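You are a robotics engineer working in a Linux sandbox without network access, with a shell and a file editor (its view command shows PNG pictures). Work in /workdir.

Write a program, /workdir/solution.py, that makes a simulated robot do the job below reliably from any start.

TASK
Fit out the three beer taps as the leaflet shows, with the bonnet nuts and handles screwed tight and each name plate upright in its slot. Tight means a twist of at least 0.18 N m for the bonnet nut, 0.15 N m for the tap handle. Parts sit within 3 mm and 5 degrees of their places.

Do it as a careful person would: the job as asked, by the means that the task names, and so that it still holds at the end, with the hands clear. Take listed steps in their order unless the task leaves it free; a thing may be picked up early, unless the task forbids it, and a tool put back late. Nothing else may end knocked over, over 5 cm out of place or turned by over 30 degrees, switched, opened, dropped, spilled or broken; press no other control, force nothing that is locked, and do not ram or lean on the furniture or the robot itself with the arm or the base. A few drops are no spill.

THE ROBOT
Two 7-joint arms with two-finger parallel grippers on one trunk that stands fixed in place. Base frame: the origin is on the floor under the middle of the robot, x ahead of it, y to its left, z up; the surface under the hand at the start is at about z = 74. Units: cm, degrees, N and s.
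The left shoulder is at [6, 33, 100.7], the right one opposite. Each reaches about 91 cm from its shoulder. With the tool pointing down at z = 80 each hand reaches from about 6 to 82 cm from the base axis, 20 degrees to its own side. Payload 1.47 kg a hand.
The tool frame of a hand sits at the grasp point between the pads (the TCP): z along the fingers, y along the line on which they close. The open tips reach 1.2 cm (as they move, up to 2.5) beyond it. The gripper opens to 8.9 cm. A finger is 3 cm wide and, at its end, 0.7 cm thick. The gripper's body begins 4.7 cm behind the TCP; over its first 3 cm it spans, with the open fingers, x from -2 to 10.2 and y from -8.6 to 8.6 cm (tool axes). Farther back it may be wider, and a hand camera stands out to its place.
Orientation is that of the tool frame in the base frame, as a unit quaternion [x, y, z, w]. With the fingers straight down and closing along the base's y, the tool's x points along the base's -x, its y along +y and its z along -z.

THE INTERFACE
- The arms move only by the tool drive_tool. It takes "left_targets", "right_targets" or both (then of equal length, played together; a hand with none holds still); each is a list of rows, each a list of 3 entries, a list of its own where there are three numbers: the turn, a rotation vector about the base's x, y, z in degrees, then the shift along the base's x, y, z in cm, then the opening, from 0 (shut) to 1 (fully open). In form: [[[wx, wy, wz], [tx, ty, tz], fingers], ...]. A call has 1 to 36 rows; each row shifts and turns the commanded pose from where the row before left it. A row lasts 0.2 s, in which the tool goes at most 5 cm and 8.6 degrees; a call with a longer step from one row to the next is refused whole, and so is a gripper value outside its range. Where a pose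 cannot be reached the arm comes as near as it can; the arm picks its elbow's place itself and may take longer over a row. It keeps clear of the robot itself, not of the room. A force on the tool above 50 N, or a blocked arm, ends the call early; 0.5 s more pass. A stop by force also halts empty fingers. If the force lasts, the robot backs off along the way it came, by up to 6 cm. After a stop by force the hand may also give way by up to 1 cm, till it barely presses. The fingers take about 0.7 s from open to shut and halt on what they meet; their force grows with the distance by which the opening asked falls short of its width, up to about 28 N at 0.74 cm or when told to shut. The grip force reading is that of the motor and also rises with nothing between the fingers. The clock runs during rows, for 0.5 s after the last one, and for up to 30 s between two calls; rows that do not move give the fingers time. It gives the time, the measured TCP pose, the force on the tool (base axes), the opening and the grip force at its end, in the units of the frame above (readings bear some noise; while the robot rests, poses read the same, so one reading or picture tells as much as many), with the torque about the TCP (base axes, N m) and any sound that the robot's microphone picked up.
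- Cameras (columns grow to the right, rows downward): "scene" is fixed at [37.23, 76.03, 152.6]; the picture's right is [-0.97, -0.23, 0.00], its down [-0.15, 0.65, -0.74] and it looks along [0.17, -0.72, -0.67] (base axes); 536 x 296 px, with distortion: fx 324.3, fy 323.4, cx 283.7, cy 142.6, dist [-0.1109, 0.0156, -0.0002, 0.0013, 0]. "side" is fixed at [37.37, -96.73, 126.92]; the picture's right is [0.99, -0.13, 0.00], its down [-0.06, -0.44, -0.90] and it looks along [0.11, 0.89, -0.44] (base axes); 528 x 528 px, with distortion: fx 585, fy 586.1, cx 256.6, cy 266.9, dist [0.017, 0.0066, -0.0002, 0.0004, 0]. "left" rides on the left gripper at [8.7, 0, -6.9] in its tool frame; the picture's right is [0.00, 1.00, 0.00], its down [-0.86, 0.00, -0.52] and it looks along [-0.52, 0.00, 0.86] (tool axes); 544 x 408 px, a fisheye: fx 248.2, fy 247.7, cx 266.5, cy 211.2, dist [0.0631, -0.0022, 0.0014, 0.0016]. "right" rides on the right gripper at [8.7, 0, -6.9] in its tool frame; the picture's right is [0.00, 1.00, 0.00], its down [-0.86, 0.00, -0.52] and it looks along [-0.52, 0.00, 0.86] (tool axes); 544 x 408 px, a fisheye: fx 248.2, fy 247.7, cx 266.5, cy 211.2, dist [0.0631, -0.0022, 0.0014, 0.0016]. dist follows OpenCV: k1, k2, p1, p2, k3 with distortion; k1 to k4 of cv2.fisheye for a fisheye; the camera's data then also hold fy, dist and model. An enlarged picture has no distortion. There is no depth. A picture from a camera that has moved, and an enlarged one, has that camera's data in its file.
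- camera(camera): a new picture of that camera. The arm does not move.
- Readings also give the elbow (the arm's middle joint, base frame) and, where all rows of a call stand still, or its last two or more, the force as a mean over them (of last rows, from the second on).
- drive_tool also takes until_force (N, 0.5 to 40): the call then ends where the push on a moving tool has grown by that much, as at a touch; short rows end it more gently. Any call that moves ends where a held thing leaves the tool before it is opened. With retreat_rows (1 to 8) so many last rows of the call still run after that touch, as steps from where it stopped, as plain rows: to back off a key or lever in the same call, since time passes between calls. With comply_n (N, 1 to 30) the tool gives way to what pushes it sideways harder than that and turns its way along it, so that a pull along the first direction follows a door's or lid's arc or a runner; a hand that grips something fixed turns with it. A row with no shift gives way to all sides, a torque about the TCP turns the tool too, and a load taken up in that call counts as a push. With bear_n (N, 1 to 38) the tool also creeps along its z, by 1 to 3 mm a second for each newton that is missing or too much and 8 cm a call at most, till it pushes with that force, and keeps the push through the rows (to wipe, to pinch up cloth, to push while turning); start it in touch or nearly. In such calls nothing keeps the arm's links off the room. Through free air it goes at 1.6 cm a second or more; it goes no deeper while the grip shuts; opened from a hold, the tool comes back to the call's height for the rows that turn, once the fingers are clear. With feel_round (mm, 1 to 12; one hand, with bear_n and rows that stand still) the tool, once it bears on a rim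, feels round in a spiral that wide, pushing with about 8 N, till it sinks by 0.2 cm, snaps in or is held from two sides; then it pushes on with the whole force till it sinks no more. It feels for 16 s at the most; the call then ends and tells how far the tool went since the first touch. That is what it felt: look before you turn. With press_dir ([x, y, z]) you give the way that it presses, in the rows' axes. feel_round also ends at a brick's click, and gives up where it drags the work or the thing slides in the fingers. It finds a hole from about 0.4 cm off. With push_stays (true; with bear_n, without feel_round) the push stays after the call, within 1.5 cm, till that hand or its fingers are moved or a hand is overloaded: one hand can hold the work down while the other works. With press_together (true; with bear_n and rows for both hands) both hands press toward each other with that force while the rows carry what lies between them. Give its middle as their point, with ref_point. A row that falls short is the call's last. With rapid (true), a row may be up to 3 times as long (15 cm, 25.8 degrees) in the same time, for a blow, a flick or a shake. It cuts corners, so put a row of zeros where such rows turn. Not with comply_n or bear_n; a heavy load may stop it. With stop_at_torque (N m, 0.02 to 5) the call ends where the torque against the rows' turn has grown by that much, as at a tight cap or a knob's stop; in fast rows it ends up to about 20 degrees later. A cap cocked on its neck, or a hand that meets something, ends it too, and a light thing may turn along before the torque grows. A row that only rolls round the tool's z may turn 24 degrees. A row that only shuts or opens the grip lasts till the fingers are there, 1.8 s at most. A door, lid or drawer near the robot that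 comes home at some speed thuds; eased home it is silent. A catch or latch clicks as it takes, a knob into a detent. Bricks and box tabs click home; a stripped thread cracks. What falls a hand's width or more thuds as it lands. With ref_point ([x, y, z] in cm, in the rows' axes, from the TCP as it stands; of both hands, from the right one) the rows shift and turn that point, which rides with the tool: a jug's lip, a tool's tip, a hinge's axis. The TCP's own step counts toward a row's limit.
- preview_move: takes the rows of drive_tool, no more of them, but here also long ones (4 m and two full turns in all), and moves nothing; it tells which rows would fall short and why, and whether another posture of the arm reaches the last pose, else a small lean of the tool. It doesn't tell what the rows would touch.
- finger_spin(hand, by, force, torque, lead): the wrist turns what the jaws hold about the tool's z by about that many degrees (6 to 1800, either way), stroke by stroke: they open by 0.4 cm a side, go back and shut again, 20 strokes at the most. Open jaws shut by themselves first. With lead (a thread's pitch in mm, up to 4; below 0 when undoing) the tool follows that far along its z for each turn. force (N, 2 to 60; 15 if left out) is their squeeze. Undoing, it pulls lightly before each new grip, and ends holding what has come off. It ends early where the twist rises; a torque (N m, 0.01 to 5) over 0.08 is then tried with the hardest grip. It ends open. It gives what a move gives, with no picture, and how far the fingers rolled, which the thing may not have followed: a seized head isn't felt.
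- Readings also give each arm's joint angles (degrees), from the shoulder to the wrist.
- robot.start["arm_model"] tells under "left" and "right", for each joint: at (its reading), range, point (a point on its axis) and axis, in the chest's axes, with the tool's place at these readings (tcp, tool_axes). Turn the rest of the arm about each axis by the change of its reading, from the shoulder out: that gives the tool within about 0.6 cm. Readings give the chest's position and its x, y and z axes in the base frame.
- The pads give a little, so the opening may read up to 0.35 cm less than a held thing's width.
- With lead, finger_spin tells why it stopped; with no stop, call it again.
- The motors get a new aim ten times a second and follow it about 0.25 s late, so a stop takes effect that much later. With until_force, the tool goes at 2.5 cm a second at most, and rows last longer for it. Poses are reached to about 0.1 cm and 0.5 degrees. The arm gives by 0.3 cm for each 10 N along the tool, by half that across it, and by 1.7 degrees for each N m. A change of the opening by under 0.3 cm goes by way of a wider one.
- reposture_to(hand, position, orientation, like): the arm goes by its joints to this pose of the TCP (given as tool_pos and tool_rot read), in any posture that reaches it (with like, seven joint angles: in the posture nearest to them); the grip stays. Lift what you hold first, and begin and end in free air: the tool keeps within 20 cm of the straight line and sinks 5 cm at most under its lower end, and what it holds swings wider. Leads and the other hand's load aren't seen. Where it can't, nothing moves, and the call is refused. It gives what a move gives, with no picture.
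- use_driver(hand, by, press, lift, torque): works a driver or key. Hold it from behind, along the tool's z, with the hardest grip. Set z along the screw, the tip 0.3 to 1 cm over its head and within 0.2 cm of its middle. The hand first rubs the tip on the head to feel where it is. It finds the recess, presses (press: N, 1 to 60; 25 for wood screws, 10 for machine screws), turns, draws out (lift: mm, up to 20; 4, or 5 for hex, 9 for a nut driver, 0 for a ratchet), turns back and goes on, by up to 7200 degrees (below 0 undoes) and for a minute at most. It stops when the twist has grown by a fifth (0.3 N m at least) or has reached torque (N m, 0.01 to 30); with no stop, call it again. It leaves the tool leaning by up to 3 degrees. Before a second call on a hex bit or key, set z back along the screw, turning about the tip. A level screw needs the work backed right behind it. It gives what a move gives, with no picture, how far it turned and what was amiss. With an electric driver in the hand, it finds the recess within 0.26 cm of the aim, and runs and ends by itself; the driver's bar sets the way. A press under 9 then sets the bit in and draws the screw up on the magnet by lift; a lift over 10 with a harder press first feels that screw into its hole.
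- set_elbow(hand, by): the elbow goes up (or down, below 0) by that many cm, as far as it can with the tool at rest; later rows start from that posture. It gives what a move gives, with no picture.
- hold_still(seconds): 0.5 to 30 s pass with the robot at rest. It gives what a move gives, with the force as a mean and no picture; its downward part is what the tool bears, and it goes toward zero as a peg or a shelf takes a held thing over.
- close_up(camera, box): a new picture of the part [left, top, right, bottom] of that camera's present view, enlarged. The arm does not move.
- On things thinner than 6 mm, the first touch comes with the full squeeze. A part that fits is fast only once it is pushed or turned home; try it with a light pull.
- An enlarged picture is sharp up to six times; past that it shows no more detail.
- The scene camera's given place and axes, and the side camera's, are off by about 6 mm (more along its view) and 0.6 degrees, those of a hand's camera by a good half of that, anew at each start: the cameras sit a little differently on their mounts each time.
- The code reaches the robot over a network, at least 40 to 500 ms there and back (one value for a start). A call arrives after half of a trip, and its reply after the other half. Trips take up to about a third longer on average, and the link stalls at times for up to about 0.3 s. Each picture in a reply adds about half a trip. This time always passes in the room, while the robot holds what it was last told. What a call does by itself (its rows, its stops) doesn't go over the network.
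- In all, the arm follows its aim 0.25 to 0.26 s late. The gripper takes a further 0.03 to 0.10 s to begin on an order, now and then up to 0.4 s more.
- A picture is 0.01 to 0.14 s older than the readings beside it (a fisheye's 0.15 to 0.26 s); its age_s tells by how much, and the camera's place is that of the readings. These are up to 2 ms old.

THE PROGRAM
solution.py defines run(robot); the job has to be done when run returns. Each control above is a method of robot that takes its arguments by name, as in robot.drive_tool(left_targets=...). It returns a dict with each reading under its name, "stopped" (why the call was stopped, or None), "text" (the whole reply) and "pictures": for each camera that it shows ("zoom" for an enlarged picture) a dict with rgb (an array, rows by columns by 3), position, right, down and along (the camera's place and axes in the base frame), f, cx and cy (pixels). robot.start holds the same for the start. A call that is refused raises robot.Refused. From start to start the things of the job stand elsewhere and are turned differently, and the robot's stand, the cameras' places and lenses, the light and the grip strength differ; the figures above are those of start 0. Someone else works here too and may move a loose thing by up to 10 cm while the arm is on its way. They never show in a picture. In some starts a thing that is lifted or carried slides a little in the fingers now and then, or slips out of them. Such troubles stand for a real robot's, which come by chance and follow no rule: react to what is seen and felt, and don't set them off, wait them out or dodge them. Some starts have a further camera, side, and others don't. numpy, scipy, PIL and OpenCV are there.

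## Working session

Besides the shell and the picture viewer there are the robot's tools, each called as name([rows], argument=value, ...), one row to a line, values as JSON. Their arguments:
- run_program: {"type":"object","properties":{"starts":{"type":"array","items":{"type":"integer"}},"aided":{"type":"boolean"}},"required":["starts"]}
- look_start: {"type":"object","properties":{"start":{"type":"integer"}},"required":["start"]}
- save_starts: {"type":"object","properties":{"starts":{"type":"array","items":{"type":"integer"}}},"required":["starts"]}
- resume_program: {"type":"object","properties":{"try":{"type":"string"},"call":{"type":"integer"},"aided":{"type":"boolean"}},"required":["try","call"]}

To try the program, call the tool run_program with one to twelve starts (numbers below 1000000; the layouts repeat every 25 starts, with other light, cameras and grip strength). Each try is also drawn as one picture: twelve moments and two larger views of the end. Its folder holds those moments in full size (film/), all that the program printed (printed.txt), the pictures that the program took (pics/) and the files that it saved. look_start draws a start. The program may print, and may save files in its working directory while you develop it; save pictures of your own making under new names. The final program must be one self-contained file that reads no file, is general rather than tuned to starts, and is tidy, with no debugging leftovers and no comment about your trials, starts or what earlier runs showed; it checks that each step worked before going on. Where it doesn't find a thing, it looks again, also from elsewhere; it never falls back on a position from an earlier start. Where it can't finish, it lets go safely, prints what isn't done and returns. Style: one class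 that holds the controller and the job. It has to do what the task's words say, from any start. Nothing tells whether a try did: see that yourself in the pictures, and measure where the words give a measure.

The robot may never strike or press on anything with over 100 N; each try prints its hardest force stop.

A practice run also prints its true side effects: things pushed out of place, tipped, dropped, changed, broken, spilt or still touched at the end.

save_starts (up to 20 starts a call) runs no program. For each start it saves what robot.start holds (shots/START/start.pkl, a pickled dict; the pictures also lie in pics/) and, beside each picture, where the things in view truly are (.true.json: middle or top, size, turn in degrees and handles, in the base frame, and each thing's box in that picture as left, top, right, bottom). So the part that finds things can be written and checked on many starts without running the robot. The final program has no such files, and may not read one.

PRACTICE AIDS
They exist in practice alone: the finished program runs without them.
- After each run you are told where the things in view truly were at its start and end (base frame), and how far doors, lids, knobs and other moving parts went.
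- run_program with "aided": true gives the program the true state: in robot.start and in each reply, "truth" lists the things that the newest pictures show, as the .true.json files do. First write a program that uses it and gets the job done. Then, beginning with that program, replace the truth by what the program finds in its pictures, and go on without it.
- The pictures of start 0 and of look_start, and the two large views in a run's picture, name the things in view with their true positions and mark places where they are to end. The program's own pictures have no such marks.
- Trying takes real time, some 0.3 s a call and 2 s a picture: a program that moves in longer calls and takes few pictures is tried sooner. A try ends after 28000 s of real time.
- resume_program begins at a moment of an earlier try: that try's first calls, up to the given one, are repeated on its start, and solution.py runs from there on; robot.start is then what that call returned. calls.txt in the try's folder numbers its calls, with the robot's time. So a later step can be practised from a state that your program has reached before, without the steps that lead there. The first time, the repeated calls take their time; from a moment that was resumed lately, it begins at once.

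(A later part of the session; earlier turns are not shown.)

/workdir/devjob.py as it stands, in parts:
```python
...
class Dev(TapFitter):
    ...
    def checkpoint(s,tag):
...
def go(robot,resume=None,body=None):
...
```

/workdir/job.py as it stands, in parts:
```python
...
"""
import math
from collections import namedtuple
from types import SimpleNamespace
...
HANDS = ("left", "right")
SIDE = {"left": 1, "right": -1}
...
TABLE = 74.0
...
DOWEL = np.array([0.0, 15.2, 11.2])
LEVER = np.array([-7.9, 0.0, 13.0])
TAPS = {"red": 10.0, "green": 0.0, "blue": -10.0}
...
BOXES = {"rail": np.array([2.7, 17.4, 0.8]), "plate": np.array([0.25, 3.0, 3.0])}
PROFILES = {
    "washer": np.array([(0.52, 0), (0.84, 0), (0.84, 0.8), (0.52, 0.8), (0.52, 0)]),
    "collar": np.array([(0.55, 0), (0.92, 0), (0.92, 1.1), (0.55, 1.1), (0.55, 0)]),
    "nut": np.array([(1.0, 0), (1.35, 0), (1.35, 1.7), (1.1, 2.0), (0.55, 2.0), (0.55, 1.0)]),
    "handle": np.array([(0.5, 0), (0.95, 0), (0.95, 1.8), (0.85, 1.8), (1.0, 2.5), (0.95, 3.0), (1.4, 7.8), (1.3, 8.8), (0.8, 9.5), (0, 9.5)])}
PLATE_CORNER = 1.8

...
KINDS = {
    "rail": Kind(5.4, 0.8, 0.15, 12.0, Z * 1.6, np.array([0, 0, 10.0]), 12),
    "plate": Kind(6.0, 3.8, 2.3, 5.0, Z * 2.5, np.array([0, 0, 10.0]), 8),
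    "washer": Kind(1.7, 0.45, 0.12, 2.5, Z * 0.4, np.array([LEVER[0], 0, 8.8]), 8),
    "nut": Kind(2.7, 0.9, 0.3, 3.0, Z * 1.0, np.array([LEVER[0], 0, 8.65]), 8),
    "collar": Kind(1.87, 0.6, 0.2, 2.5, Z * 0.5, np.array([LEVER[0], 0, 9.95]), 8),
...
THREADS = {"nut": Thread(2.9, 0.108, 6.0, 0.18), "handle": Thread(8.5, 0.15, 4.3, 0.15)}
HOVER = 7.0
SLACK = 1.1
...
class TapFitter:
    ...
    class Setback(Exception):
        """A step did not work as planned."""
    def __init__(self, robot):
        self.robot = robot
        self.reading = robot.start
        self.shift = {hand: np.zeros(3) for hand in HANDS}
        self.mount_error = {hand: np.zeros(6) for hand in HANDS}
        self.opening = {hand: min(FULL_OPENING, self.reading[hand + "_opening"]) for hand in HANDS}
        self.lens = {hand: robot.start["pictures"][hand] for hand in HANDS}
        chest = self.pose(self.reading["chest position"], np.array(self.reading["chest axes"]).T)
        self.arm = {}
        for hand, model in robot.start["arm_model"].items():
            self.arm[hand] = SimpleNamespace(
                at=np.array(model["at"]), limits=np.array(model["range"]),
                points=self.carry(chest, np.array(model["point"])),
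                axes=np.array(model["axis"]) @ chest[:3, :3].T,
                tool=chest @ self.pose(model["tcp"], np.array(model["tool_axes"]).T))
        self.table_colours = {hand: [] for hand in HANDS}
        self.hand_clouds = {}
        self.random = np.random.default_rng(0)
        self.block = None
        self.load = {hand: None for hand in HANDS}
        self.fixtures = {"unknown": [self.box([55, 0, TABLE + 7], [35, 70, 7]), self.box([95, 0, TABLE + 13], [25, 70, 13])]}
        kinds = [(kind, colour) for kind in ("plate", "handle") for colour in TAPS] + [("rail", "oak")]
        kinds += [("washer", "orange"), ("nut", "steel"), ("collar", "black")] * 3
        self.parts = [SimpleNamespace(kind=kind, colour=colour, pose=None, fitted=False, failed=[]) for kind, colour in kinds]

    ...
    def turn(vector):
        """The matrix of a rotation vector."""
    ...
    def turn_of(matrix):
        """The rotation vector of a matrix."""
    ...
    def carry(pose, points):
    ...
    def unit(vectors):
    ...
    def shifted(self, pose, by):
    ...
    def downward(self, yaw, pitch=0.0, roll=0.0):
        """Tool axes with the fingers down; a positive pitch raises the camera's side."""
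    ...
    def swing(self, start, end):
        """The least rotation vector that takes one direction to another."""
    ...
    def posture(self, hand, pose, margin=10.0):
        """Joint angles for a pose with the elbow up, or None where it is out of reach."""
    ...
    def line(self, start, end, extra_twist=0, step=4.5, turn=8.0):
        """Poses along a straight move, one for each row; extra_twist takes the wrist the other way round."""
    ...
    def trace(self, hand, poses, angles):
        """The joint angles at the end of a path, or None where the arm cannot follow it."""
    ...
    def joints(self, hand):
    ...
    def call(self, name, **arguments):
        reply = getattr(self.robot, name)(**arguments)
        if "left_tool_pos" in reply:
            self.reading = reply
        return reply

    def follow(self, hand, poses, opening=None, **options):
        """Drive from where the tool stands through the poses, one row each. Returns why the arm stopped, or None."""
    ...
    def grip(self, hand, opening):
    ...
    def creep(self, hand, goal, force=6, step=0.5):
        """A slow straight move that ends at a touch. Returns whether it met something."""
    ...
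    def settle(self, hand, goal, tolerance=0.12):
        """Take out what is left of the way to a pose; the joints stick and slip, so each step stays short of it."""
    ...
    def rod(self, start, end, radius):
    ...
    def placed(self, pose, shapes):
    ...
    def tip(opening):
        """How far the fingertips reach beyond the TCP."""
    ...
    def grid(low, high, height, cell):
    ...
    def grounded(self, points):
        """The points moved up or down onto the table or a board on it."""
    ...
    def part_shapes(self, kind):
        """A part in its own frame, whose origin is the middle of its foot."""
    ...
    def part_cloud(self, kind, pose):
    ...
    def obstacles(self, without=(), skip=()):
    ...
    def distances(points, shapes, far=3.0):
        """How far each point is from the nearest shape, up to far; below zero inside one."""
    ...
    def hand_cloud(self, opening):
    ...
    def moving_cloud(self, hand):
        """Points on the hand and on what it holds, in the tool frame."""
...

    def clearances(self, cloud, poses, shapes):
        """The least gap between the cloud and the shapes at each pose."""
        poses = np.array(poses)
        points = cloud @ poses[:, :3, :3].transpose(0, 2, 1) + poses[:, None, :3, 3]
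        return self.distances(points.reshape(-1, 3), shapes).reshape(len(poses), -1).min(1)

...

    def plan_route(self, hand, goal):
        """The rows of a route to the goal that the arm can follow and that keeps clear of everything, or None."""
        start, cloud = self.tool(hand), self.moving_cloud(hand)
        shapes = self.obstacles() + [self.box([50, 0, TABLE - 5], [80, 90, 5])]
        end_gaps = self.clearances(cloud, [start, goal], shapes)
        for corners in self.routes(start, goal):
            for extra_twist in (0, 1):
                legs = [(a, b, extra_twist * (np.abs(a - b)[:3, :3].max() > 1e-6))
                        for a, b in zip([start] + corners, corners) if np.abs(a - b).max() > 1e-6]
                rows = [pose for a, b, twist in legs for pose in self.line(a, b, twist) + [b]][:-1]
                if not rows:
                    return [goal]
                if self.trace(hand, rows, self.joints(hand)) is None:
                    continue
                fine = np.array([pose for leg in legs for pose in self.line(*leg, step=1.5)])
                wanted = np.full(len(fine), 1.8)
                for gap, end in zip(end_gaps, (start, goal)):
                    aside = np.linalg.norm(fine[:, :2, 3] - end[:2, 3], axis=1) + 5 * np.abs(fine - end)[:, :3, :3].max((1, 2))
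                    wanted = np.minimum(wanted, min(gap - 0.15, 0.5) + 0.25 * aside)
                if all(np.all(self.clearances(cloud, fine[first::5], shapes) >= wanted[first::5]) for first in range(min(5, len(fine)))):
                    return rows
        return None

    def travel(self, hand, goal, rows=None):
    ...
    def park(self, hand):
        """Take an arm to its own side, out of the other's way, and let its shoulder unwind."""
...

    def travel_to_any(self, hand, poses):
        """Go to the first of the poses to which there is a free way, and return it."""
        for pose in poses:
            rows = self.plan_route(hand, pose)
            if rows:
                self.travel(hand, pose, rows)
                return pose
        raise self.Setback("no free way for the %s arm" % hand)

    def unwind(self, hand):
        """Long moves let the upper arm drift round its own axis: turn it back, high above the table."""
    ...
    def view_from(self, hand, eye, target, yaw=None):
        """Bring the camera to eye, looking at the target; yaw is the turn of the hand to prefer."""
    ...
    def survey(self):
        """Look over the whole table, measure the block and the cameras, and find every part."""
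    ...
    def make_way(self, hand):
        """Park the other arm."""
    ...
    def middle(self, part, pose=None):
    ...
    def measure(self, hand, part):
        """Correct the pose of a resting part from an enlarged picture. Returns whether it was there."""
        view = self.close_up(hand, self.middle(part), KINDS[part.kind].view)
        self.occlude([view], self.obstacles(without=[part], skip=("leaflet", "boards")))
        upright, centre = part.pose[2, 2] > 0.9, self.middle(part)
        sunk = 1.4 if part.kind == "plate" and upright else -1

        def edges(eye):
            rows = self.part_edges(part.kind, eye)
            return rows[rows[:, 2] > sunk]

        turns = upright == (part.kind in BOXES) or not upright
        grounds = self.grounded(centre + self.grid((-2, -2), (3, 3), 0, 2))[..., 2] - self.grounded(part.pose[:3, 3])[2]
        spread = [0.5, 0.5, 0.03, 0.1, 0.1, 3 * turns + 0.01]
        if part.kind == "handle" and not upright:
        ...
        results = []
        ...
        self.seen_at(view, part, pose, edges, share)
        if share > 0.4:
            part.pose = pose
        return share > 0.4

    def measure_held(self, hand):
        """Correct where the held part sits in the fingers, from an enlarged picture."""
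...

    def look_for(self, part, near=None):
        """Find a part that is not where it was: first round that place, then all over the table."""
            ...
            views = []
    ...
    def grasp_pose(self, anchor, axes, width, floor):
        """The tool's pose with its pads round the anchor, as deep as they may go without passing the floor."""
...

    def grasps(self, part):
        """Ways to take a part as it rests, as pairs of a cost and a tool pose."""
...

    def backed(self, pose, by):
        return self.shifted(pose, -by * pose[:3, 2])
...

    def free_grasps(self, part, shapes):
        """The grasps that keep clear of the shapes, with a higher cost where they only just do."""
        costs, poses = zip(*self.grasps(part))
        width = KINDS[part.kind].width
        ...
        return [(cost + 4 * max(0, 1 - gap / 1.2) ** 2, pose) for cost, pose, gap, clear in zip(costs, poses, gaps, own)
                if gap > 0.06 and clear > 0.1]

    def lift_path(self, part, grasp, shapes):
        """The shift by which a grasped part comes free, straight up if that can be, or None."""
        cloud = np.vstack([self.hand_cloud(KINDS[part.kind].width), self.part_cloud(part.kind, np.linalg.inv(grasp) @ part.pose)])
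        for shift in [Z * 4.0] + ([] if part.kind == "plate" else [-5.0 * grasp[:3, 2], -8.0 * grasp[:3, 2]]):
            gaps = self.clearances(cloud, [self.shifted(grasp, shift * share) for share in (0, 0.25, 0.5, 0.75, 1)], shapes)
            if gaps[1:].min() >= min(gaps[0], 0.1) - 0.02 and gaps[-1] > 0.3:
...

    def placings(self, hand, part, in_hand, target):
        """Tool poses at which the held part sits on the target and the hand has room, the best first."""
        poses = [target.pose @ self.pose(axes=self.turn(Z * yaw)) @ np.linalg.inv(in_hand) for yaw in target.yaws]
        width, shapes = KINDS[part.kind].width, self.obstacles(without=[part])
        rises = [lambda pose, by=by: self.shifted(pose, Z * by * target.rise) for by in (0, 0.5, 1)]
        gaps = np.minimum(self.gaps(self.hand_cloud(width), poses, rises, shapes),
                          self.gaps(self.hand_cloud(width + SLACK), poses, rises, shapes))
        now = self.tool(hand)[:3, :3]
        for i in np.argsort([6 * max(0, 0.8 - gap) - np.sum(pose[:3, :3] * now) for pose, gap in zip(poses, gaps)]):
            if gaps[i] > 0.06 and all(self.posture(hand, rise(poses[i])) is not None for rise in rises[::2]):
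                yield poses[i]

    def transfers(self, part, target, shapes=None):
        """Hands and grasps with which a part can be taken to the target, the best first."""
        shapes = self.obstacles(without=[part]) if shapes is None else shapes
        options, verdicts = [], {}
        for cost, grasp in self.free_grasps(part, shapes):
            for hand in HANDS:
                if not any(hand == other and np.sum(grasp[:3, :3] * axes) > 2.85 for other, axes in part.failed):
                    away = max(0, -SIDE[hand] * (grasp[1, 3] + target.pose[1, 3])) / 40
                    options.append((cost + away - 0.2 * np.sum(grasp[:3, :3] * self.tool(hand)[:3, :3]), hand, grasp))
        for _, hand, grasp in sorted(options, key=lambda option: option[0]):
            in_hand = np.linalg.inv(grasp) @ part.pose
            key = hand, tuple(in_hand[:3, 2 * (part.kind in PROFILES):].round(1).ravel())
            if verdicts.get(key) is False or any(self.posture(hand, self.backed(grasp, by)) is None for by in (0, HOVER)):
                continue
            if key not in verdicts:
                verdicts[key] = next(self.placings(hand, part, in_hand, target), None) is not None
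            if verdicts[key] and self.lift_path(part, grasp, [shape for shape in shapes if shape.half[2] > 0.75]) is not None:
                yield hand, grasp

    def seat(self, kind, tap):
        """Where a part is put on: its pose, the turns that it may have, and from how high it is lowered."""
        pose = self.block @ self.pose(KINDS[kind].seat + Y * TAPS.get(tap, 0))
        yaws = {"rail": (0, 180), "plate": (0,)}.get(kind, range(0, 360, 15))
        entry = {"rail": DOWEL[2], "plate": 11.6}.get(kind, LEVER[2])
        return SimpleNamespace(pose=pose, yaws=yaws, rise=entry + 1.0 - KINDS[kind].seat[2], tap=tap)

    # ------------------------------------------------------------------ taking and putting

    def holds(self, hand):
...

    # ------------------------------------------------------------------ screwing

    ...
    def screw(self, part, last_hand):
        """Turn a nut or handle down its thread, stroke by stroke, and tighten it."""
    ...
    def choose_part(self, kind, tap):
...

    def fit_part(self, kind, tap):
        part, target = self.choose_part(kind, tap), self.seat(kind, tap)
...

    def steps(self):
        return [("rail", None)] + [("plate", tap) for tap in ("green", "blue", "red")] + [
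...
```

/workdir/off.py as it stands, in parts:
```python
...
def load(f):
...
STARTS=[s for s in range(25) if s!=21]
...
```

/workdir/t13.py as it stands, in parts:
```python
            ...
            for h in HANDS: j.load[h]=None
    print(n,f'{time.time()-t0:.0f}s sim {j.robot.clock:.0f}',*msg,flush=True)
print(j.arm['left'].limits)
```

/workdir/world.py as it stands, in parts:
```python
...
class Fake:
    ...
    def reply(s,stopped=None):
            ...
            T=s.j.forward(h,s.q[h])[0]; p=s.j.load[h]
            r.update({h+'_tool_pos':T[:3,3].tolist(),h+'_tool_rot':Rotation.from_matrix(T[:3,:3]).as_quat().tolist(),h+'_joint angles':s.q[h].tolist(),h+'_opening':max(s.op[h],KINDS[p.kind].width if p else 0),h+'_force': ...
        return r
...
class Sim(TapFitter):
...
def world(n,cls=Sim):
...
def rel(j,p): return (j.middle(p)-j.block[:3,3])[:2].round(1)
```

```bash
cd /workdir; cp job.py job_v1.py; python - <<'EOF'
import re
s=open('job.py').read()
def rep(a,b,n=1):
    global s
    assert s.count(a)==n,(a,s.count(a))
    s=s.replace(a,b)
def between(a,b,new):
    global s
    i=s.index(a); k=s.index(b,i)
    s=s[:i]+new+s[k:]
between('    "washer": np.array([(0.52','PLATE_CORNER','''    "washer": np.array([(0.55, 0), (0.84, 0), (0.84, 0.77), (0.55, 0.77), (0.55, 0)]),
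    "collar": np.array([(0.55, 0), (0.93, 0), (0.93, 1.08), (0.55, 1.08), (0.55, 0)]),
    "nut": np.array([(1.0, 0), (1.35, 0), (1.35, 1.7), (1.1, 2.0), (0.55, 2.0), (0.55, 1.0)]),
    "handle": np.array([(0.5, 0), (0.94, 0), (0.94, 1.6), (1.04, 2.4), (0.93, 3.3), (1.06, 5.0), (1.26, 6.8), (1.4, 7.8),
                        (1.39, 8.6), (1.18, 9.2), (0.8, 9.5), (0, 9.5)])}
''')
rep('''        reply = getattr(self.robot, name)(**arguments)
''','''        try:
            reply = getattr(self.robot, name)(**arguments)
        except self.robot.Refused as refusal:
            raise self.Setback("%s was refused: %s" % (name, refusal)) from refusal
''')
rep('''    def clearances(self, cloud, poses, shapes):''','''    def clearances(self, cloud, poses, shapes, far=3.0):''')
rep('''self.distances(points.reshape(-1, 3), shapes).reshape(len(poses), -1).min(1)''','''self.distances(points.reshape(-1, 3), shapes, far).reshape(len(poses), -1).min(1)''')
between('    def placings(','    # ------------------------------------------------------------------ screwing','''    def placings(self, hand, part, in_hand, target):
        """Tool poses at which the held part sits on the target and the hand has room, the best first."""
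        poses = [pose @ np.linalg.inv(in_hand) for pose in target.poses]
        width, shapes = KINDS[part.kind].width, self.obstacles(without=[part])
        rises = [lambda pose, by=by: self.shifted(pose, Z * by * target.rise) for by in (0, 0.5, 1)]
        gaps = np.minimum(self.gaps(self.hand_cloud(width), poses, rises, shapes),
                          self.gaps(self.hand_cloud(width + SLACK), poses, rises, shapes))
        now = self.tool(hand)[:3, :3]
        for i in np.argsort([6 * max(0, 0.8 - gap) - np.sum(pose[:3, :3] * now) for pose, gap in zip(poses, gaps)]):
            if gaps[i] > 0.06 and all(self.posture(hand, rise(poses[i])) is not None for rise in rises[::2]):
                yield poses[i]

    def transfers(self, part, target, shapes=None):
        """Hands and grasps with which a part can be taken to the target, the best first."""
        shapes = self.obstacles(without=[part]) if shapes is None else shapes
        options, verdicts = [], {}
        for cost, grasp in self.free_grasps(part, shapes, anywhere=not target.seat):
            for hand in HANDS:
                if not any(hand == other and np.sum(grasp[:3, :3] * axes) > 2.85 for other, axes in part.failed):
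                    away = max(0, -SIDE[hand] * (grasp[1, 3] + target.poses[0][1, 3])) / 40
                    options.append((cost + away - 0.2 * np.sum(grasp[:3, :3] * self.tool(hand)[:3, :3]), hand, grasp))
        for _, hand, grasp in sorted(options, key=lambda option: option[0]):
            in_hand = np.linalg.inv(grasp) @ part.pose
            key = hand, tuple(in_hand[:3, 2 * (part.kind in PROFILES):].round(1).ravel())
            if verdicts.get(key) is False or any(self.posture(hand, self.backed(grasp, by)) is None for by in (0, HOVER)):
                continue
            if key not in verdicts:
                verdicts[key] = next(self.placings(hand, part, in_hand, target), None) is not None
            if verdicts[key] and self.lift_path(part, grasp, shapes) is not None:
                yield hand, grasp

    def seat(self, kind, tap):
        """Where a part is put on: the poses that it may have there, and from how high it is lowered."""
        pose = self.block @ self.pose(KINDS[kind].seat + Y * TAPS.get(tap, 0))
        yaws = {"rail": (0, 180), "plate": (0,)}.get(kind, range(0, 360, 15))
        entry = {"rail": DOWEL[2], "plate": 11.6}.get(kind, LEVER[2])
        return SimpleNamespace(poses=[pose @ self.pose(axes=self.turn(Z * yaw)) for yaw in yaws], seat=True,
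                               rise=entry + 1.0 - KINDS[kind].seat[2])

    def room(self, part, poses):
        """How open the table is round a part at each pose, up to 1 where a hand can take it from any side."""
        cloud, shapes = self.part_cloud(part.kind, np.eye(4))[::9], self.obstacles(without=[part])
        raised = [self.shifted(pose, Z * 7) for pose in poses]
        return np.minimum(self.clearances(cloud, poses, shapes) / 3, self.clearances(cloud, raised, shapes, 6.0) / 6)

    def open_place(self, part):
        """A target on the open table, where both hands reach, for a part in the attitude in which it rests."""
        centre = self.middle(part)
        foot = np.array([*centre[:2], self.part_cloud(part.kind, part.pose)[:, 2].min()])
        places = self.carry(self.block, self.grid((-27, -36), (-8, 37), 0, 3).reshape(-1, 3))
        places = places[np.linalg.norm(places - foot, axis=1) > 4]
        turned = [self.pose(axes=self.turn(Z * yaw)) @ self.shifted(part.pose, -foot) for yaw in range(0, 360, 30)]
        shapes = turned[:1] if part.kind in PROFILES and part.pose[2, 2] > 0.9 else turned
        room = np.array([self.room(part, [self.shifted(pose, place) for place in places]) for pose in shapes])
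        costs = np.linalg.norm(places[:, :2] - [44, 0], axis=1) / 20 + np.linalg.norm(places - foot, axis=1) / 40 - 8 * room
        best = np.argsort(costs + np.zeros((len(turned), 1)), axis=None, kind="stable")[:36]
        return SimpleNamespace(poses=[self.shifted(turned[i // len(places)], places[i % len(places)]) for i in best],
                               seat=False, rise=3.0)

    # ------------------------------------------------------------------ taking and putting

    def holds(self, hand):
        part = self.load[hand]
        return part is not None and abs(self.reading[hand + "_opening"] - part.width + 0.05) < 0.4

    def fetch(self, part, target):
        """Take a part in a way that lets it be put on the target. Returns the hand, or None where there is no such way."""
        for _ in range(4):
            if part.pose is None:
                self.look_for(part)
            hand, grasp = self.hover(self.transfers(part, target), KINDS[part.kind].width + SLACK)
            if hand is None:
                return None
            grasp = self.adjusted(hand, part, grasp)
            if grasp is not None:
                self.take(hand, part, grasp)
                return hand
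        raise self.Setback("the %s could not be reached" % part.kind)

    def hover(self, options, opening):
        """Of pairs of a hand and a pose, take the first to which there is a way, and stop short of it."""
        for hand, pose in itertools.islice(options, 12):
            self.make_way(hand)
            self.unwind(hand)
            self.opening[hand] = opening
            rows = self.plan_route(hand, self.backed(pose, HOVER), onward=pose)
            if rows:
                self.travel(hand, self.backed(pose, HOVER), rows)
                return hand, pose
        return None, None

    def adjusted(self, hand, part, pose):
        """The hovering hand's goal after a last look at the part, or None where it has to be planned anew."""
        known, inspected, part.inspected = part.pose, part.inspected, False
        if not (self.measure(hand, part) or inspected):
            self.locate(part)
            return None
        old, new = (self.carry(one, Z * KINDS[part.kind].hold) for one in (known, part.pose))
        pose = self.pose(new, self.turn(Z * self.turn_of(part.pose @ np.linalg.inv(known))[2])) @ self.pose(-old) @ pose
        gap = self.gaps(self.hand_cloud(self.opening[hand]), [pose], [lambda pose: pose], self.obstacles(without=[part]))[0]
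        return pose if gap > 0.03 else None

    def take(self, hand, part, grasp):
        """From above a part: go down, shut the fingers on it and lift it."""
        part.failed.append((hand, grasp[:3, :3]))
        lift = self.lift_path(part, grasp, self.obstacles(without=[part]))
        self.creep(hand, self.backed(grasp, HOVER - 2.5))
        met = self.creep(hand, self.backed(grasp, 0.5))
        if not met:
            self.settle(hand, grasp, 0.1)
        if met or np.linalg.norm(self.tool(hand)[:3, 3] - grasp[:3, 3]) > 0.35:
            self.creep(hand, self.backed(grasp, HOVER), force=15)
            raise self.Setback("the fingers met something beside the %s" % part.kind)
        self.load[hand], part.in_hand = part, np.linalg.inv(self.tool(hand)) @ part.pose
        part.in_hand[1, 3] -= self.carry(part.in_hand, Z * KINDS[part.kind].hold)[1]
        part.width = self.width_at(part, grasp)
        self.grip(hand, 0)
        if not self.holds(hand):
            self.let_go(hand)
            raise self.Setback("the %s was not between the fingers" % part.kind)
        if self.creep(hand, self.shifted(self.tool(hand), Z * 4.0 if lift is None else lift), force=12, step=1.0) or not self.holds(hand):
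            raise self.Setback("the %s did not come up" % part.kind)
        part.failed.clear()

    def width_at(self, part, grasp):
        """How wide a part is between the pads."""
        if part.kind != "handle":
            return KINDS[part.kind].width
        pads = self.carry(np.linalg.inv(part.pose) @ grasp, [[x, 0, z] for x in (-1.5, 1.5) for z in (0, 2.5)])[:, 2]
        return 2 * np.interp(np.linspace(pads.min(), pads.max()), *PROFILES["handle"][1:-1, ::-1].T).max()

    def let_go(self, hand):
        """Open the fingers and back away."""
        part, self.load[hand] = self.load[hand], None
        self.grip(hand, KINDS[part.kind].width + SLACK)
        self.back_away(hand)

    def back_away(self, hand):
        tool = self.tool(hand)
        ways = [self.line(tool, goal, step=1.5) for goal in (self.backed(tool, 5), self.shifted(tool, Z * 5))]
        way = max(ways, key=lambda poses: self.clearances(self.moving_cloud(hand), poses, self.obstacles()).min())
        self.follow(hand, way)

    def bring(self, hand, target):
        """Carry the held part over the target and line it up. Returns the tool's pose with the part seated."""
        part = self.load[hand]
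        poses = (self.shifted(pose, Z * target.rise) for pose in self.placings(hand, part, part.in_hand, target))
        above = self.travel_to_any(hand, itertools.islice(poses, 8), down=target.rise) @ part.in_hand
        if not self.holds(hand):
            raise self.Setback("the %s slipped out" % part.kind)
        self.measure_held(hand)
        pose = self.tool(hand) @ part.in_hand
        if part.kind in PROFILES:
            above[:3, :3] = self.turn(self.swing(pose[:3, 2], above[:3, 2])) @ pose[:3, :3]
        above = above @ np.linalg.inv(part.in_hand)
        self.settle(hand, above)
        return self.shifted(above, -Z * target.rise)

    def put_on(self, hand, target):
        """Lower the held part onto its seat, feeling for the way in, and let go once it is home."""
        part, kind = self.load[hand], KINDS[self.load[hand].kind]
        seated = self.bring(hand, target)
        self.creep(hand, self.shifted(seated, -0.3 * Z), force=4, step=0.3)
        for _ in range(3):
            if not self.holds(hand) or self.tool(hand)[2, 3] < seated[2, 3] + 0.25:
                break
            self.follow(hand, [self.tool(hand)] * 4, bear_n=kind.push, feel_round=3, press_dir=[0, 0, -1])
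        self.note("put", part.kind, (self.tool(hand)[:3, 3] - seated[:3, 3]))
        if not self.holds(hand) or self.tool(hand)[2, 3] > seated[2, 3] + 0.35:
            raise self.Setback("the %s did not go home" % part.kind)
        part.pose, part.fitted = target.poses[0], True
        self.let_go(hand)

    def put_down(self, hand, target):
        """Lower the held part until it touches the table, and let go."""
        part = self.load[hand]
        resting = self.bring(hand, target)
        self.creep(hand, self.shifted(resting, -0.6 * Z), force=3, step=0.3)
        if not self.holds(hand):
            raise self.Setback("the %s slipped out" % part.kind)
        part.pose = resting @ part.in_hand
        self.let_go(hand)

    def note(self, *words):
        pass

    # ------------------------------------------------------------------ parts that are hemmed in

    def touches(self, part):
        """Poses of the shut hand with its lowest corner on top of a part, each with a cost."""
        top = np.array([*self.middle(part)[:2], self.part_cloud(part.kind, part.pose)[:, 2].max()])
        tips = np.array([[x, y, self.tip(0) - 0.05] for x in (-1.35, 1.35) for y in (-0.7, 0.7)])
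        for lean, bearing, yaw in itertools.product((12, 22, 32, 42, 52, 62), range(0, 360, 20), range(0, 360, 15)):
            axes = self.turn(self.turn(Z * bearing) @ Y * lean) @ self.downward(yaw)
            corners = tips @ axes.T
            lowest = corners[corners[:, 2] < corners[:, 2].min() + 0.15]
            yield abs(lean - 30) / 100 + 0.1 * len(lowest), self.pose(top - lowest.mean(0), axes)

    def slides(self, part):
        """For each direction in which a part can slide to a more open place: how open that is, and the shift."""
        cloud = self.part_cloud(part.kind, np.eye(4))
        shapes = self.obstacles(without=[part], skip=("boards",))
        ground, found = self.grounded(self.middle(part))[2], []
        for bearing in range(0, 360, 15):
            shifts = np.outer(np.arange(0, 16.1, 0.5), self.turn(Z * bearing)[:, 0])
            poses = [self.shifted(part.pose, shift) for shift in shifts]
            gaps = self.clearances(cloud, poses, shapes)
            level = np.array([np.all(self.grounded(self.carry(pose, cloud[::5]))[:, 2] <= ground + 0.1) for pose in poses])
            inside = self.carry(np.linalg.inv(self.block), self.middle(part) + shifts)[:, 0] > -28
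            free = np.cumprod((gaps > min(gaps[0] - 0.03, 0.3)) & level & inside)
            room = self.room(part, poses)
            worth = free * (np.minimum(room, 0.85) - room[0] - np.arange(len(poses)) / 400)
            if worth.max() > 0.1:
                found.append((worth.max(), shifts[worth.argmax()]))
        return sorted(found, key=lambda slide: -slide[0])

    def drags(self, part):
        """Ways to draw a part into the open under a fingertip, the best first: the hand, its pose and the shift."""
        shapes, cloud = self.obstacles(without=[part]), self.hand_cloud(0)
        costs, poses = map(np.array, zip(*self.touches(part)))
        approach = [lambda pose, by=by: self.shifted(self.backed(pose, by), Z * (0.6 if by else -0.15)) for by in (0, 0.1, 2, 4, HOVER)]
        free = self.gaps(cloud[::12], poses, approach, shapes) > 0.1
        if not free.any():
            return
        costs, poses = costs[free], poses[free]
        gaps = self.gaps(cloud[::3], poses, approach, shapes)
        best = np.argsort(costs - np.minimum(gaps, 1.0))[:120]
        costs, poses = costs[best], poses[best]
        gaps, options = self.gaps(cloud, poses, approach, shapes), []
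        for worth, shift in self.slides(part)[:10]:
            way = [lambda pose, share=share: self.shifted(pose, shift * share) for share in np.linspace(0, 1, 11)[1:]]
            clear = np.minimum(gaps, self.gaps(cloud[::2], poses, way, shapes))
            options += [(cost - min(gap, 0.8) - 1.5 * worth, pose, shift) for cost, pose, gap in zip(costs, poses, clear) if gap > 0.1]
        for _, pose, shift in sorted(options, key=lambda option: option[0]):
            for hand in sorted(HANDS, key=lambda hand: -SIDE[hand] * pose[1, 3]):
                if not any(hand == other and np.sum(pose[:3, :3] * axes) > 2.85 for other, axes in part.failed) and all(
                        self.posture(hand, one) is not None for one in (pose, self.backed(pose, HOVER), self.shifted(pose, shift))):
                    part.slide = shift
                    yield hand, pose

    def drag(self, part):
        """Draw a part into the open under a fingertip. Returns whether there was a way to try that."""
        hand, touch = self.hover(self.drags(part), 0.0)
        if hand is None:
            return False
        part.failed.append((hand, touch[:3, :3]))
        above = self.shifted(touch, Z * 0.6)
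        self.creep(hand, self.backed(above, HOVER - 2.5))
        if self.creep(hand, above):
            self.creep(hand, self.backed(above, HOVER), force=15)
            raise self.Setback("the fingers met something beside the %s" % part.kind)
        self.settle(hand, above)
        self.creep(hand, self.shifted(touch, -0.5 * Z), force=2.5, step=0.15)
        self.note("touch", self.tool(hand)[:3, 3] - touch[:3, 3], part.slide)
        start = self.tool(hand)
        self.follow(hand, self.line(start, self.shifted(start, part.slide), step=0.5), bear_n=3, press_dir=[0, 0, -1])
        part.pose = self.shifted(part.pose, (self.tool(hand) - start)[:3, 3] * [1, 1, 0])
        self.creep(hand, self.shifted(self.tool(hand), Z * 1.2), force=12)
        self.back_away(hand)
        self.locate(part)
        return True

    def move_aside(self, part):
        """Carry or draw a part into the open. Returns whether there was a way to try that."""
        if part.kind == "plate":
            return False
        self.locate(part)
        place = self.open_place(part)
        hand = self.fetch(part, place)
        if hand is not None:
            self.put_down(hand, place)
            return True
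        return self.part_cloud(part.kind, part.pose)[:, 2].max() < TABLE + 4.5 and self.drag(part)

    def free(self, part):
        """Move a part that cannot be taken to its seat, or else the nearest one that is in the way."""
        others = [other for other in self.parts if other is not part and other.pose is not None and not other.fitted]
        cloud = self.part_cloud(part.kind, part.pose)
        gaps = [self.distances(cloud, self.placed(other.pose, self.part_shapes(other.kind)), 12.0).min() for other in others]
        if not any(self.move_aside(one) for one in [part] + [others[i] for i in np.argsort(gaps) if gaps[i] < 12]):
            raise self.Setback("there is no way to take the %s" % part.kind)

''')
rep('import math\n','import itertools\nimport math\n')
rep('pose=None, fitted=False, failed=[]) for kind, colour in kinds]','pose=None, fitted=False, inspected=False, failed=[])\n                      for kind, colour in kinds]')
rep('''        cloud = np.vstack([self.hand_cloud(KINDS[part.kind].width), self.part_cloud(part.kind, np.linalg.inv(grasp) @ part.pose)])
''','''        cloud = np.vstack([self.hand_cloud(KINDS[part.kind].width), self.part_cloud(part.kind, np.linalg.inv(grasp) @ part.pose)])
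        shapes = [shape for shape in shapes if shape.half[2] > 0.75]
''')
# grasps
between('    def grasps(self, part):','    def backed(','''    def grasps(self, part, anywhere):
        """Ways to take a part as it rests, as pairs of a cost and a tool pose; anywhere adds those only fit for carrying."""
        kind, pose, upright = KINDS[part.kind], part.pose, part.pose[2, 2] > 0.9
        floor = pose[2, 3] + kind.floor if upright else self.grounded(self.carry(pose, Z * kind.hold))[2] + 0.12
        if upright and part.kind in PROFILES:
            yaws = np.arange(0, 360, 15)
        else:
            across = {"rail": pose[:3, 0], "plate": pose[:3, 1]}.get(part.kind, np.cross(Z, pose[:3, 2]))
            yaws = np.degrees(np.arctan2(across[1], across[0])) + np.array([90, -90])
        offsets = [(0, 0 * Z)]
        if part.kind == "rail":
            offsets += [(abs(by) / 2, Y * by) for by in (3, -3, 6, -6) + (9, -9) * anywhere]
        elif part.kind == "handle" and anywhere:
            offsets += [(abs(by) / 2, Z * by) for by in ((1.3,) if upright else (-1.5, -3, -4.5, -6.5))]
        found = []
        for cost, offset in offsets:
            anchor = self.carry(pose, Z * kind.hold + offset)
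            for pitch in (0, 15, -15, 30, -30, 45, -45, 55, 65):
                found += [(cost + abs(pitch) / 12 + (pitch < 0), self.grasp_pose(anchor, self.downward(yaw, pitch), kind.width, floor))
                          for yaw in yaws]
        return found

''')
rep('''    def free_grasps(self, part, shapes):''','''    def free_grasps(self, part, shapes, anywhere):''')
rep('zip(*self.grasps(part))','zip(*self.grasps(part, anywhere))')
rep('if gap > 0.06 and clear > 0.1]','if gap > 0.12 and clear > 0.1]')
# routes
rep('''    def plan_route(self, hand, goal):
        """The rows of a route to the goal that the arm can follow and that keeps clear of everything, or None."""
''','''    def plan_route(self, hand, goal, onward=None):
        """The rows of a route to the goal that keeps clear of everything and from whose end the arm can go onward, or None."""
        beyond = [] if onward is None else self.line(goal, onward)
''')
rep('self.trace(hand, rows, self.joints(hand)) is None','self.trace(hand, rows + beyond, self.joints(hand)) is None')
rep('''    def travel_to_any(self, hand, poses):
        """Go to the first of the poses to which there is a free way, and return it."""
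        for pose in poses:
            rows = self.plan_route(hand, pose)''','''    def travel_to_any(self, hand, poses, down=0.0):
        """Go to the first of the poses to which there is a free way, with so much left to go down, and return it."""
        for pose in poses:
            rows = self.plan_route(hand, pose, self.shifted(pose, -Z * down))''')
# looking again
rep('''    def look_for(self, part, near=None):''','''    def inspect(self, part):
        """Measure a resting part from a place with a clear view of it. Returns whether it was there."""
        centre, shapes = self.middle(part), self.obstacles(without=[part])
        cloud = self.part_cloud(part.kind, part.pose)
        cloud = cloud[::len(cloud) // 25 + 1]
        options = []
        for reach, slope, bearing in itertools.product((17, 25), (40, 55, 70, 85), range(0, 360, 30)):
            eye = centre + (reach + KINDS[part.kind].view - 3) * self.turn(Z * bearing) @ self.turn(Y * -slope)[:, 0]
            rays = cloud + np.arange(1, 22, 0.4)[:, None, None] * self.unit(eye - cloud)
            clear = np.mean(self.distances(rays.reshape(-1, 3), shapes).reshape(rays.shape[:2]).min(0) > 0.35)
            options.append((3 * clear - reach / 30 - abs(slope - 60) / 100 - eye[0] / 100, eye))
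        eyes = [eye for _, eye in sorted(options, key=lambda option: -option[0])]
        for hand in sorted(HANDS, key=lambda hand: -SIDE[hand] * centre[1]):
            self.make_way(hand)
            if any(self.view_from(hand, eye, centre) for eye in eyes[:25]):
                self.call("hold_still", seconds=0.5)
                part.inspected = self.measure(hand, part)
                return part.inspected
        return False

    def locate(self, part):
        """Make sure of where a part is."""
        if not (part.inspected or self.inspect(part)):
            self.look_for(part, near=self.middle(part))
            self.inspect(part)

    def look_for(self, part, near=None):''')
rep('''        part.pose = self.shifted(part.pose, (self.tool(hand) - start)[:3, 3] * [1, 1, 0])
''','''        part.pose, part.inspected = self.shifted(part.pose, (self.tool(hand) - start)[:3, 3] * [1, 1, 0]), False
''')
rep('''        if share > 0.4:
            part.in_hand = np.linalg.inv(view.tool) @ pose
        return share > 0.4
''','''        slide = np.linalg.inv(view.tool @ part.in_hand) @ pose
        if share > 0.4 and (np.linalg.norm(slide[:3, 3]) > 0.25 or np.linalg.norm(self.turn_of(slide)) > 3.5 or part.kind in BOXES):
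            part.in_hand = np.linalg.inv(view.tool) @ pose
''')
between('    def fit_part(self, kind, tap):','    def steps(self):','''    def clear_the_way(self):
        """Move the parts that would hinder the work on the taps, or that the rail and the plates would shut in."""
        levers = [self.rod(self.carry(self.block, LEVER + Y * y - 4 * Z), self.carry(self.block, LEVER + Y * y), 8) for y in TAPS.values()]
        coming = [shape for kind, tap in self.steps()[:4] for shape in self.placed(self.seat(kind, tap).poses[0], self.part_shapes(kind))]
        order = [kind for kind, _ in self.steps()]
        for part in sorted(self.parts, key=lambda part: -order.index(part.kind)):
            if part.kind in BOXES or part.pose is None:
                continue
            gone = [other for other in self.parts if order.index(other.kind) < order.index(part.kind)]
            for _ in range(3):
                hinders = self.distances(self.part_cloud(part.kind, part.pose), levers).min() < 0
                target = self.seat(part.kind, part.colour if part.colour in TAPS else "green")
                if not hinders and any(self.transfers(part, target, self.obstacles(without=[part, *gone]) + coming)):
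                    break
                self.note("free", part.kind, self.middle(part) - self.block[:3, 3])
                self.free(part)

    def fit_part(self, kind, tap):
        part, target = self.choose_part(kind, tap), self.seat(kind, tap)
        hand = self.fetch(part, target)
        if hand is None:
            self.free(part)
            hand = self.fetch(part, target)
        if hand is None:
            raise self.Setback("no way to take the %s" % kind)
        self.put_on(hand, target)
        if kind in THREADS:
            self.screw(part, hand)

''')
open('job.py','w').write(s)
EOF
cat > t16.py <<'EOF'
from world import *
import sys,traceback
class S(Sim):
    def drag(s,part):
        t=time.time(); r0=rel(s,part); ok=Sim.drag(s,part); T=s.tool('left'); s.note('drag',ok,r0,'->',rel(s,part),f'{time.time()-t:.0f}s'); return ok
    def put_down(s,hand,target):
        p=s.load[hand]; Sim.put_down(s,hand,target); s.note('down',p.kind,rel(s,p))
    def note(s,*w):
        if w[0] not in('touch',): Sim.note(s,*w)
for n in [int(a) for a in sys.argv[1:]] or STARTS:
    j=world(n,S); t0=time.time()
    for h in HANDS: j.park(h)
    try: j.clear_the_way()
    except j.Setback as e: j.notes.append(f'SETBACK {e}')
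    print(n,f'{time.time()-t0:.0f}s sim {j.robot.clock:.0f}',' | '.join(j.notes),flush=True)
EOF
sed -i 's/max(s.op\[h\],KINDS\[p.kind\].width if p else 0)/max(s.op[h],p.width if p else 0)/' world.py
(timeout 500 python t16.py 5 2 0 19 > o1.txt 2>&1 &  timeout 500 python t16.py 17 22 9 16 > o2.txt 2>&1; wait); cat o1.txt o2.txt
```

```text
5 46s sim 137 free handle [4.35 9.9  4.7 ] | down handle [-18.   3.] | free handle [-15.85  13.4    4.7 ] | down handle [-18.  18.] | free washer [-6.05 -6.    0.4 ] | drag True [-6.1 -6. ] -> [-17.2  -9. ] 6s | free washer [-3.75  3.4   0.4 ] | SETBACK no free way for the left arm
2 8s sim 50 free washer [-6.15  5.7   0.4 ] | drag True [-6.1  5.7] -> [-15.7   5.7] 2s
0 9s sim 54 free washer [-10.85 -12.1    0.4 ] | drag True [-10.9 -12.1] -> [-13.4 -16.4] 4s
Traceback (most recent call last):
  File "/workdir/t16.py", line 13, in <module>
    try: j.clear_the_way()
         ~~~~~~~~~~~~~~~^^
  File "/workdir/job.py", line 1507, in clear_the_way
    self.free(part)
    ~~~~~~~~~^^^^^^
  File "/workdir/job.py", line 1430, in free
    if not any(self.move_aside(one) for one in [part] + [others[i] for i in np.argsort(gaps) if gaps[i] < 12]):
           ~~~^^^^^^^^^^^^^^^^^^^^^^^^^^^^^^^^^^^^^^^^^^^^^^^^^^^^^^^^^^^^^^^^^^^^^^^^^^^^^^^^^^^^^^^^^^^^^^^^
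  File "/workdir/job.py", line 1430, in <genexpr>
    if not any(self.move_aside(one) for one in [part] + [others[i] for i in np.argsort(gaps) if gaps[i] < 12]):
               ~~~~~~~~~~~~~~~^^^^^
  File "/workdir/job.py", line 1417, in move_aside
    self.locate(part)
    ~~~~~~~~~~~^^^^^^
  File "/workdir/job.py", line 1053, in locate
    self.look_for(part, near=self.middle(part))
    ~~~~~~~~~~~~~^^^^^^^^^^^^^^^^^^^^^^^^^^^^^^
  File "/workdir/job.py", line 1075, in look_for
    views.append(self.wide_view(hand))
                 ~~~~~~~~~~~~~~^^^^^^
  File "/workdir/job.py", line 894, in wide_view
    return self.develop(self.snapshot(hand))
                        ~~~~~~~~~~~~~^^^^^^
  File "/workdir/job.py", line 301, in snapshot
    return self.picture(hand, self.call("camera", camera=hand)["pictures"][hand])
                              ~~~~~~~~~^^^^^^^^^^^^^^^^^^^^^^^
  File "/workdir/job.py", line 233, in call
    reply = getattr(self.robot, name)(**arguments)
            ~~~~~~~^^^^^^^^^^^^^^^^^^
AttributeError: 'Fake' object has no attribute 'camera'
17 9s sim 79 free handle [-9.95 19.1   4.7 ] | down handle [-27.  -6.] | free washer [-5.25  6.4   0.4 ] | drag True [-5.2  6.4] -> [-14.3   6.4] 2s
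22 20s sim 118 free collar [-8.45  6.7   0.5 ] | drag True [-8.4  6.7] -> [-7.5  5. ] 4s | free collar [-7.45  4.97  0.5 ] | drag False [-7.5  5. ] -> [-7.5  5. ] 1s | drag True [-10.9  12.1] -> [-17.8  16.1] 4s | free collar [-7.45  4.97  0.5 ] | drag False [-7.5  5. ] -> [-7.5  5. ] 2s | down rail [-21. -12.]
9 18s sim 150 free handle [-7.25 18.2   4.7 ] | down handle [-12.  21.] | free handle [-5.45 -3.3   4.7 ] | drag True [-6.4  6.6] -> [-6.7  5.2] 3s | free handle [-5.45 -3.3   4.7 ] | drag False [-6.7  5.2] -> [-6.7  5.2] 1s | down rail [-24.   0.] | free handle [-5.45 -3.3   4.7 ] | drag True [-6.7  5.2] -> [-16.2   5.2] 3s
16 10s sim 73 free collar [ 4.55 -3.    0.5 ] | drag False [ 4.6 -3. ] -> [ 4.6 -3. ] 2s | down handle [-15.  18.] | free collar [ 4.55 -3.    0.5 ] | drag False [ 4.6 -3. ] -> [ 4.6 -3. ] 2s | SETBACK there is no way to take the collar
```

```bash
cd /workdir; cat > solution.py <<'EOF'
import sys; sys.path.insert(0,'/workdir')
from devjob import *
def body(j):
    j.cap=220
    j.survey(); j.checkpoint('clear')
    j.clear_the_way()
def run(robot): go(robot,body=body)
EOF
```

```text
(no output)
```

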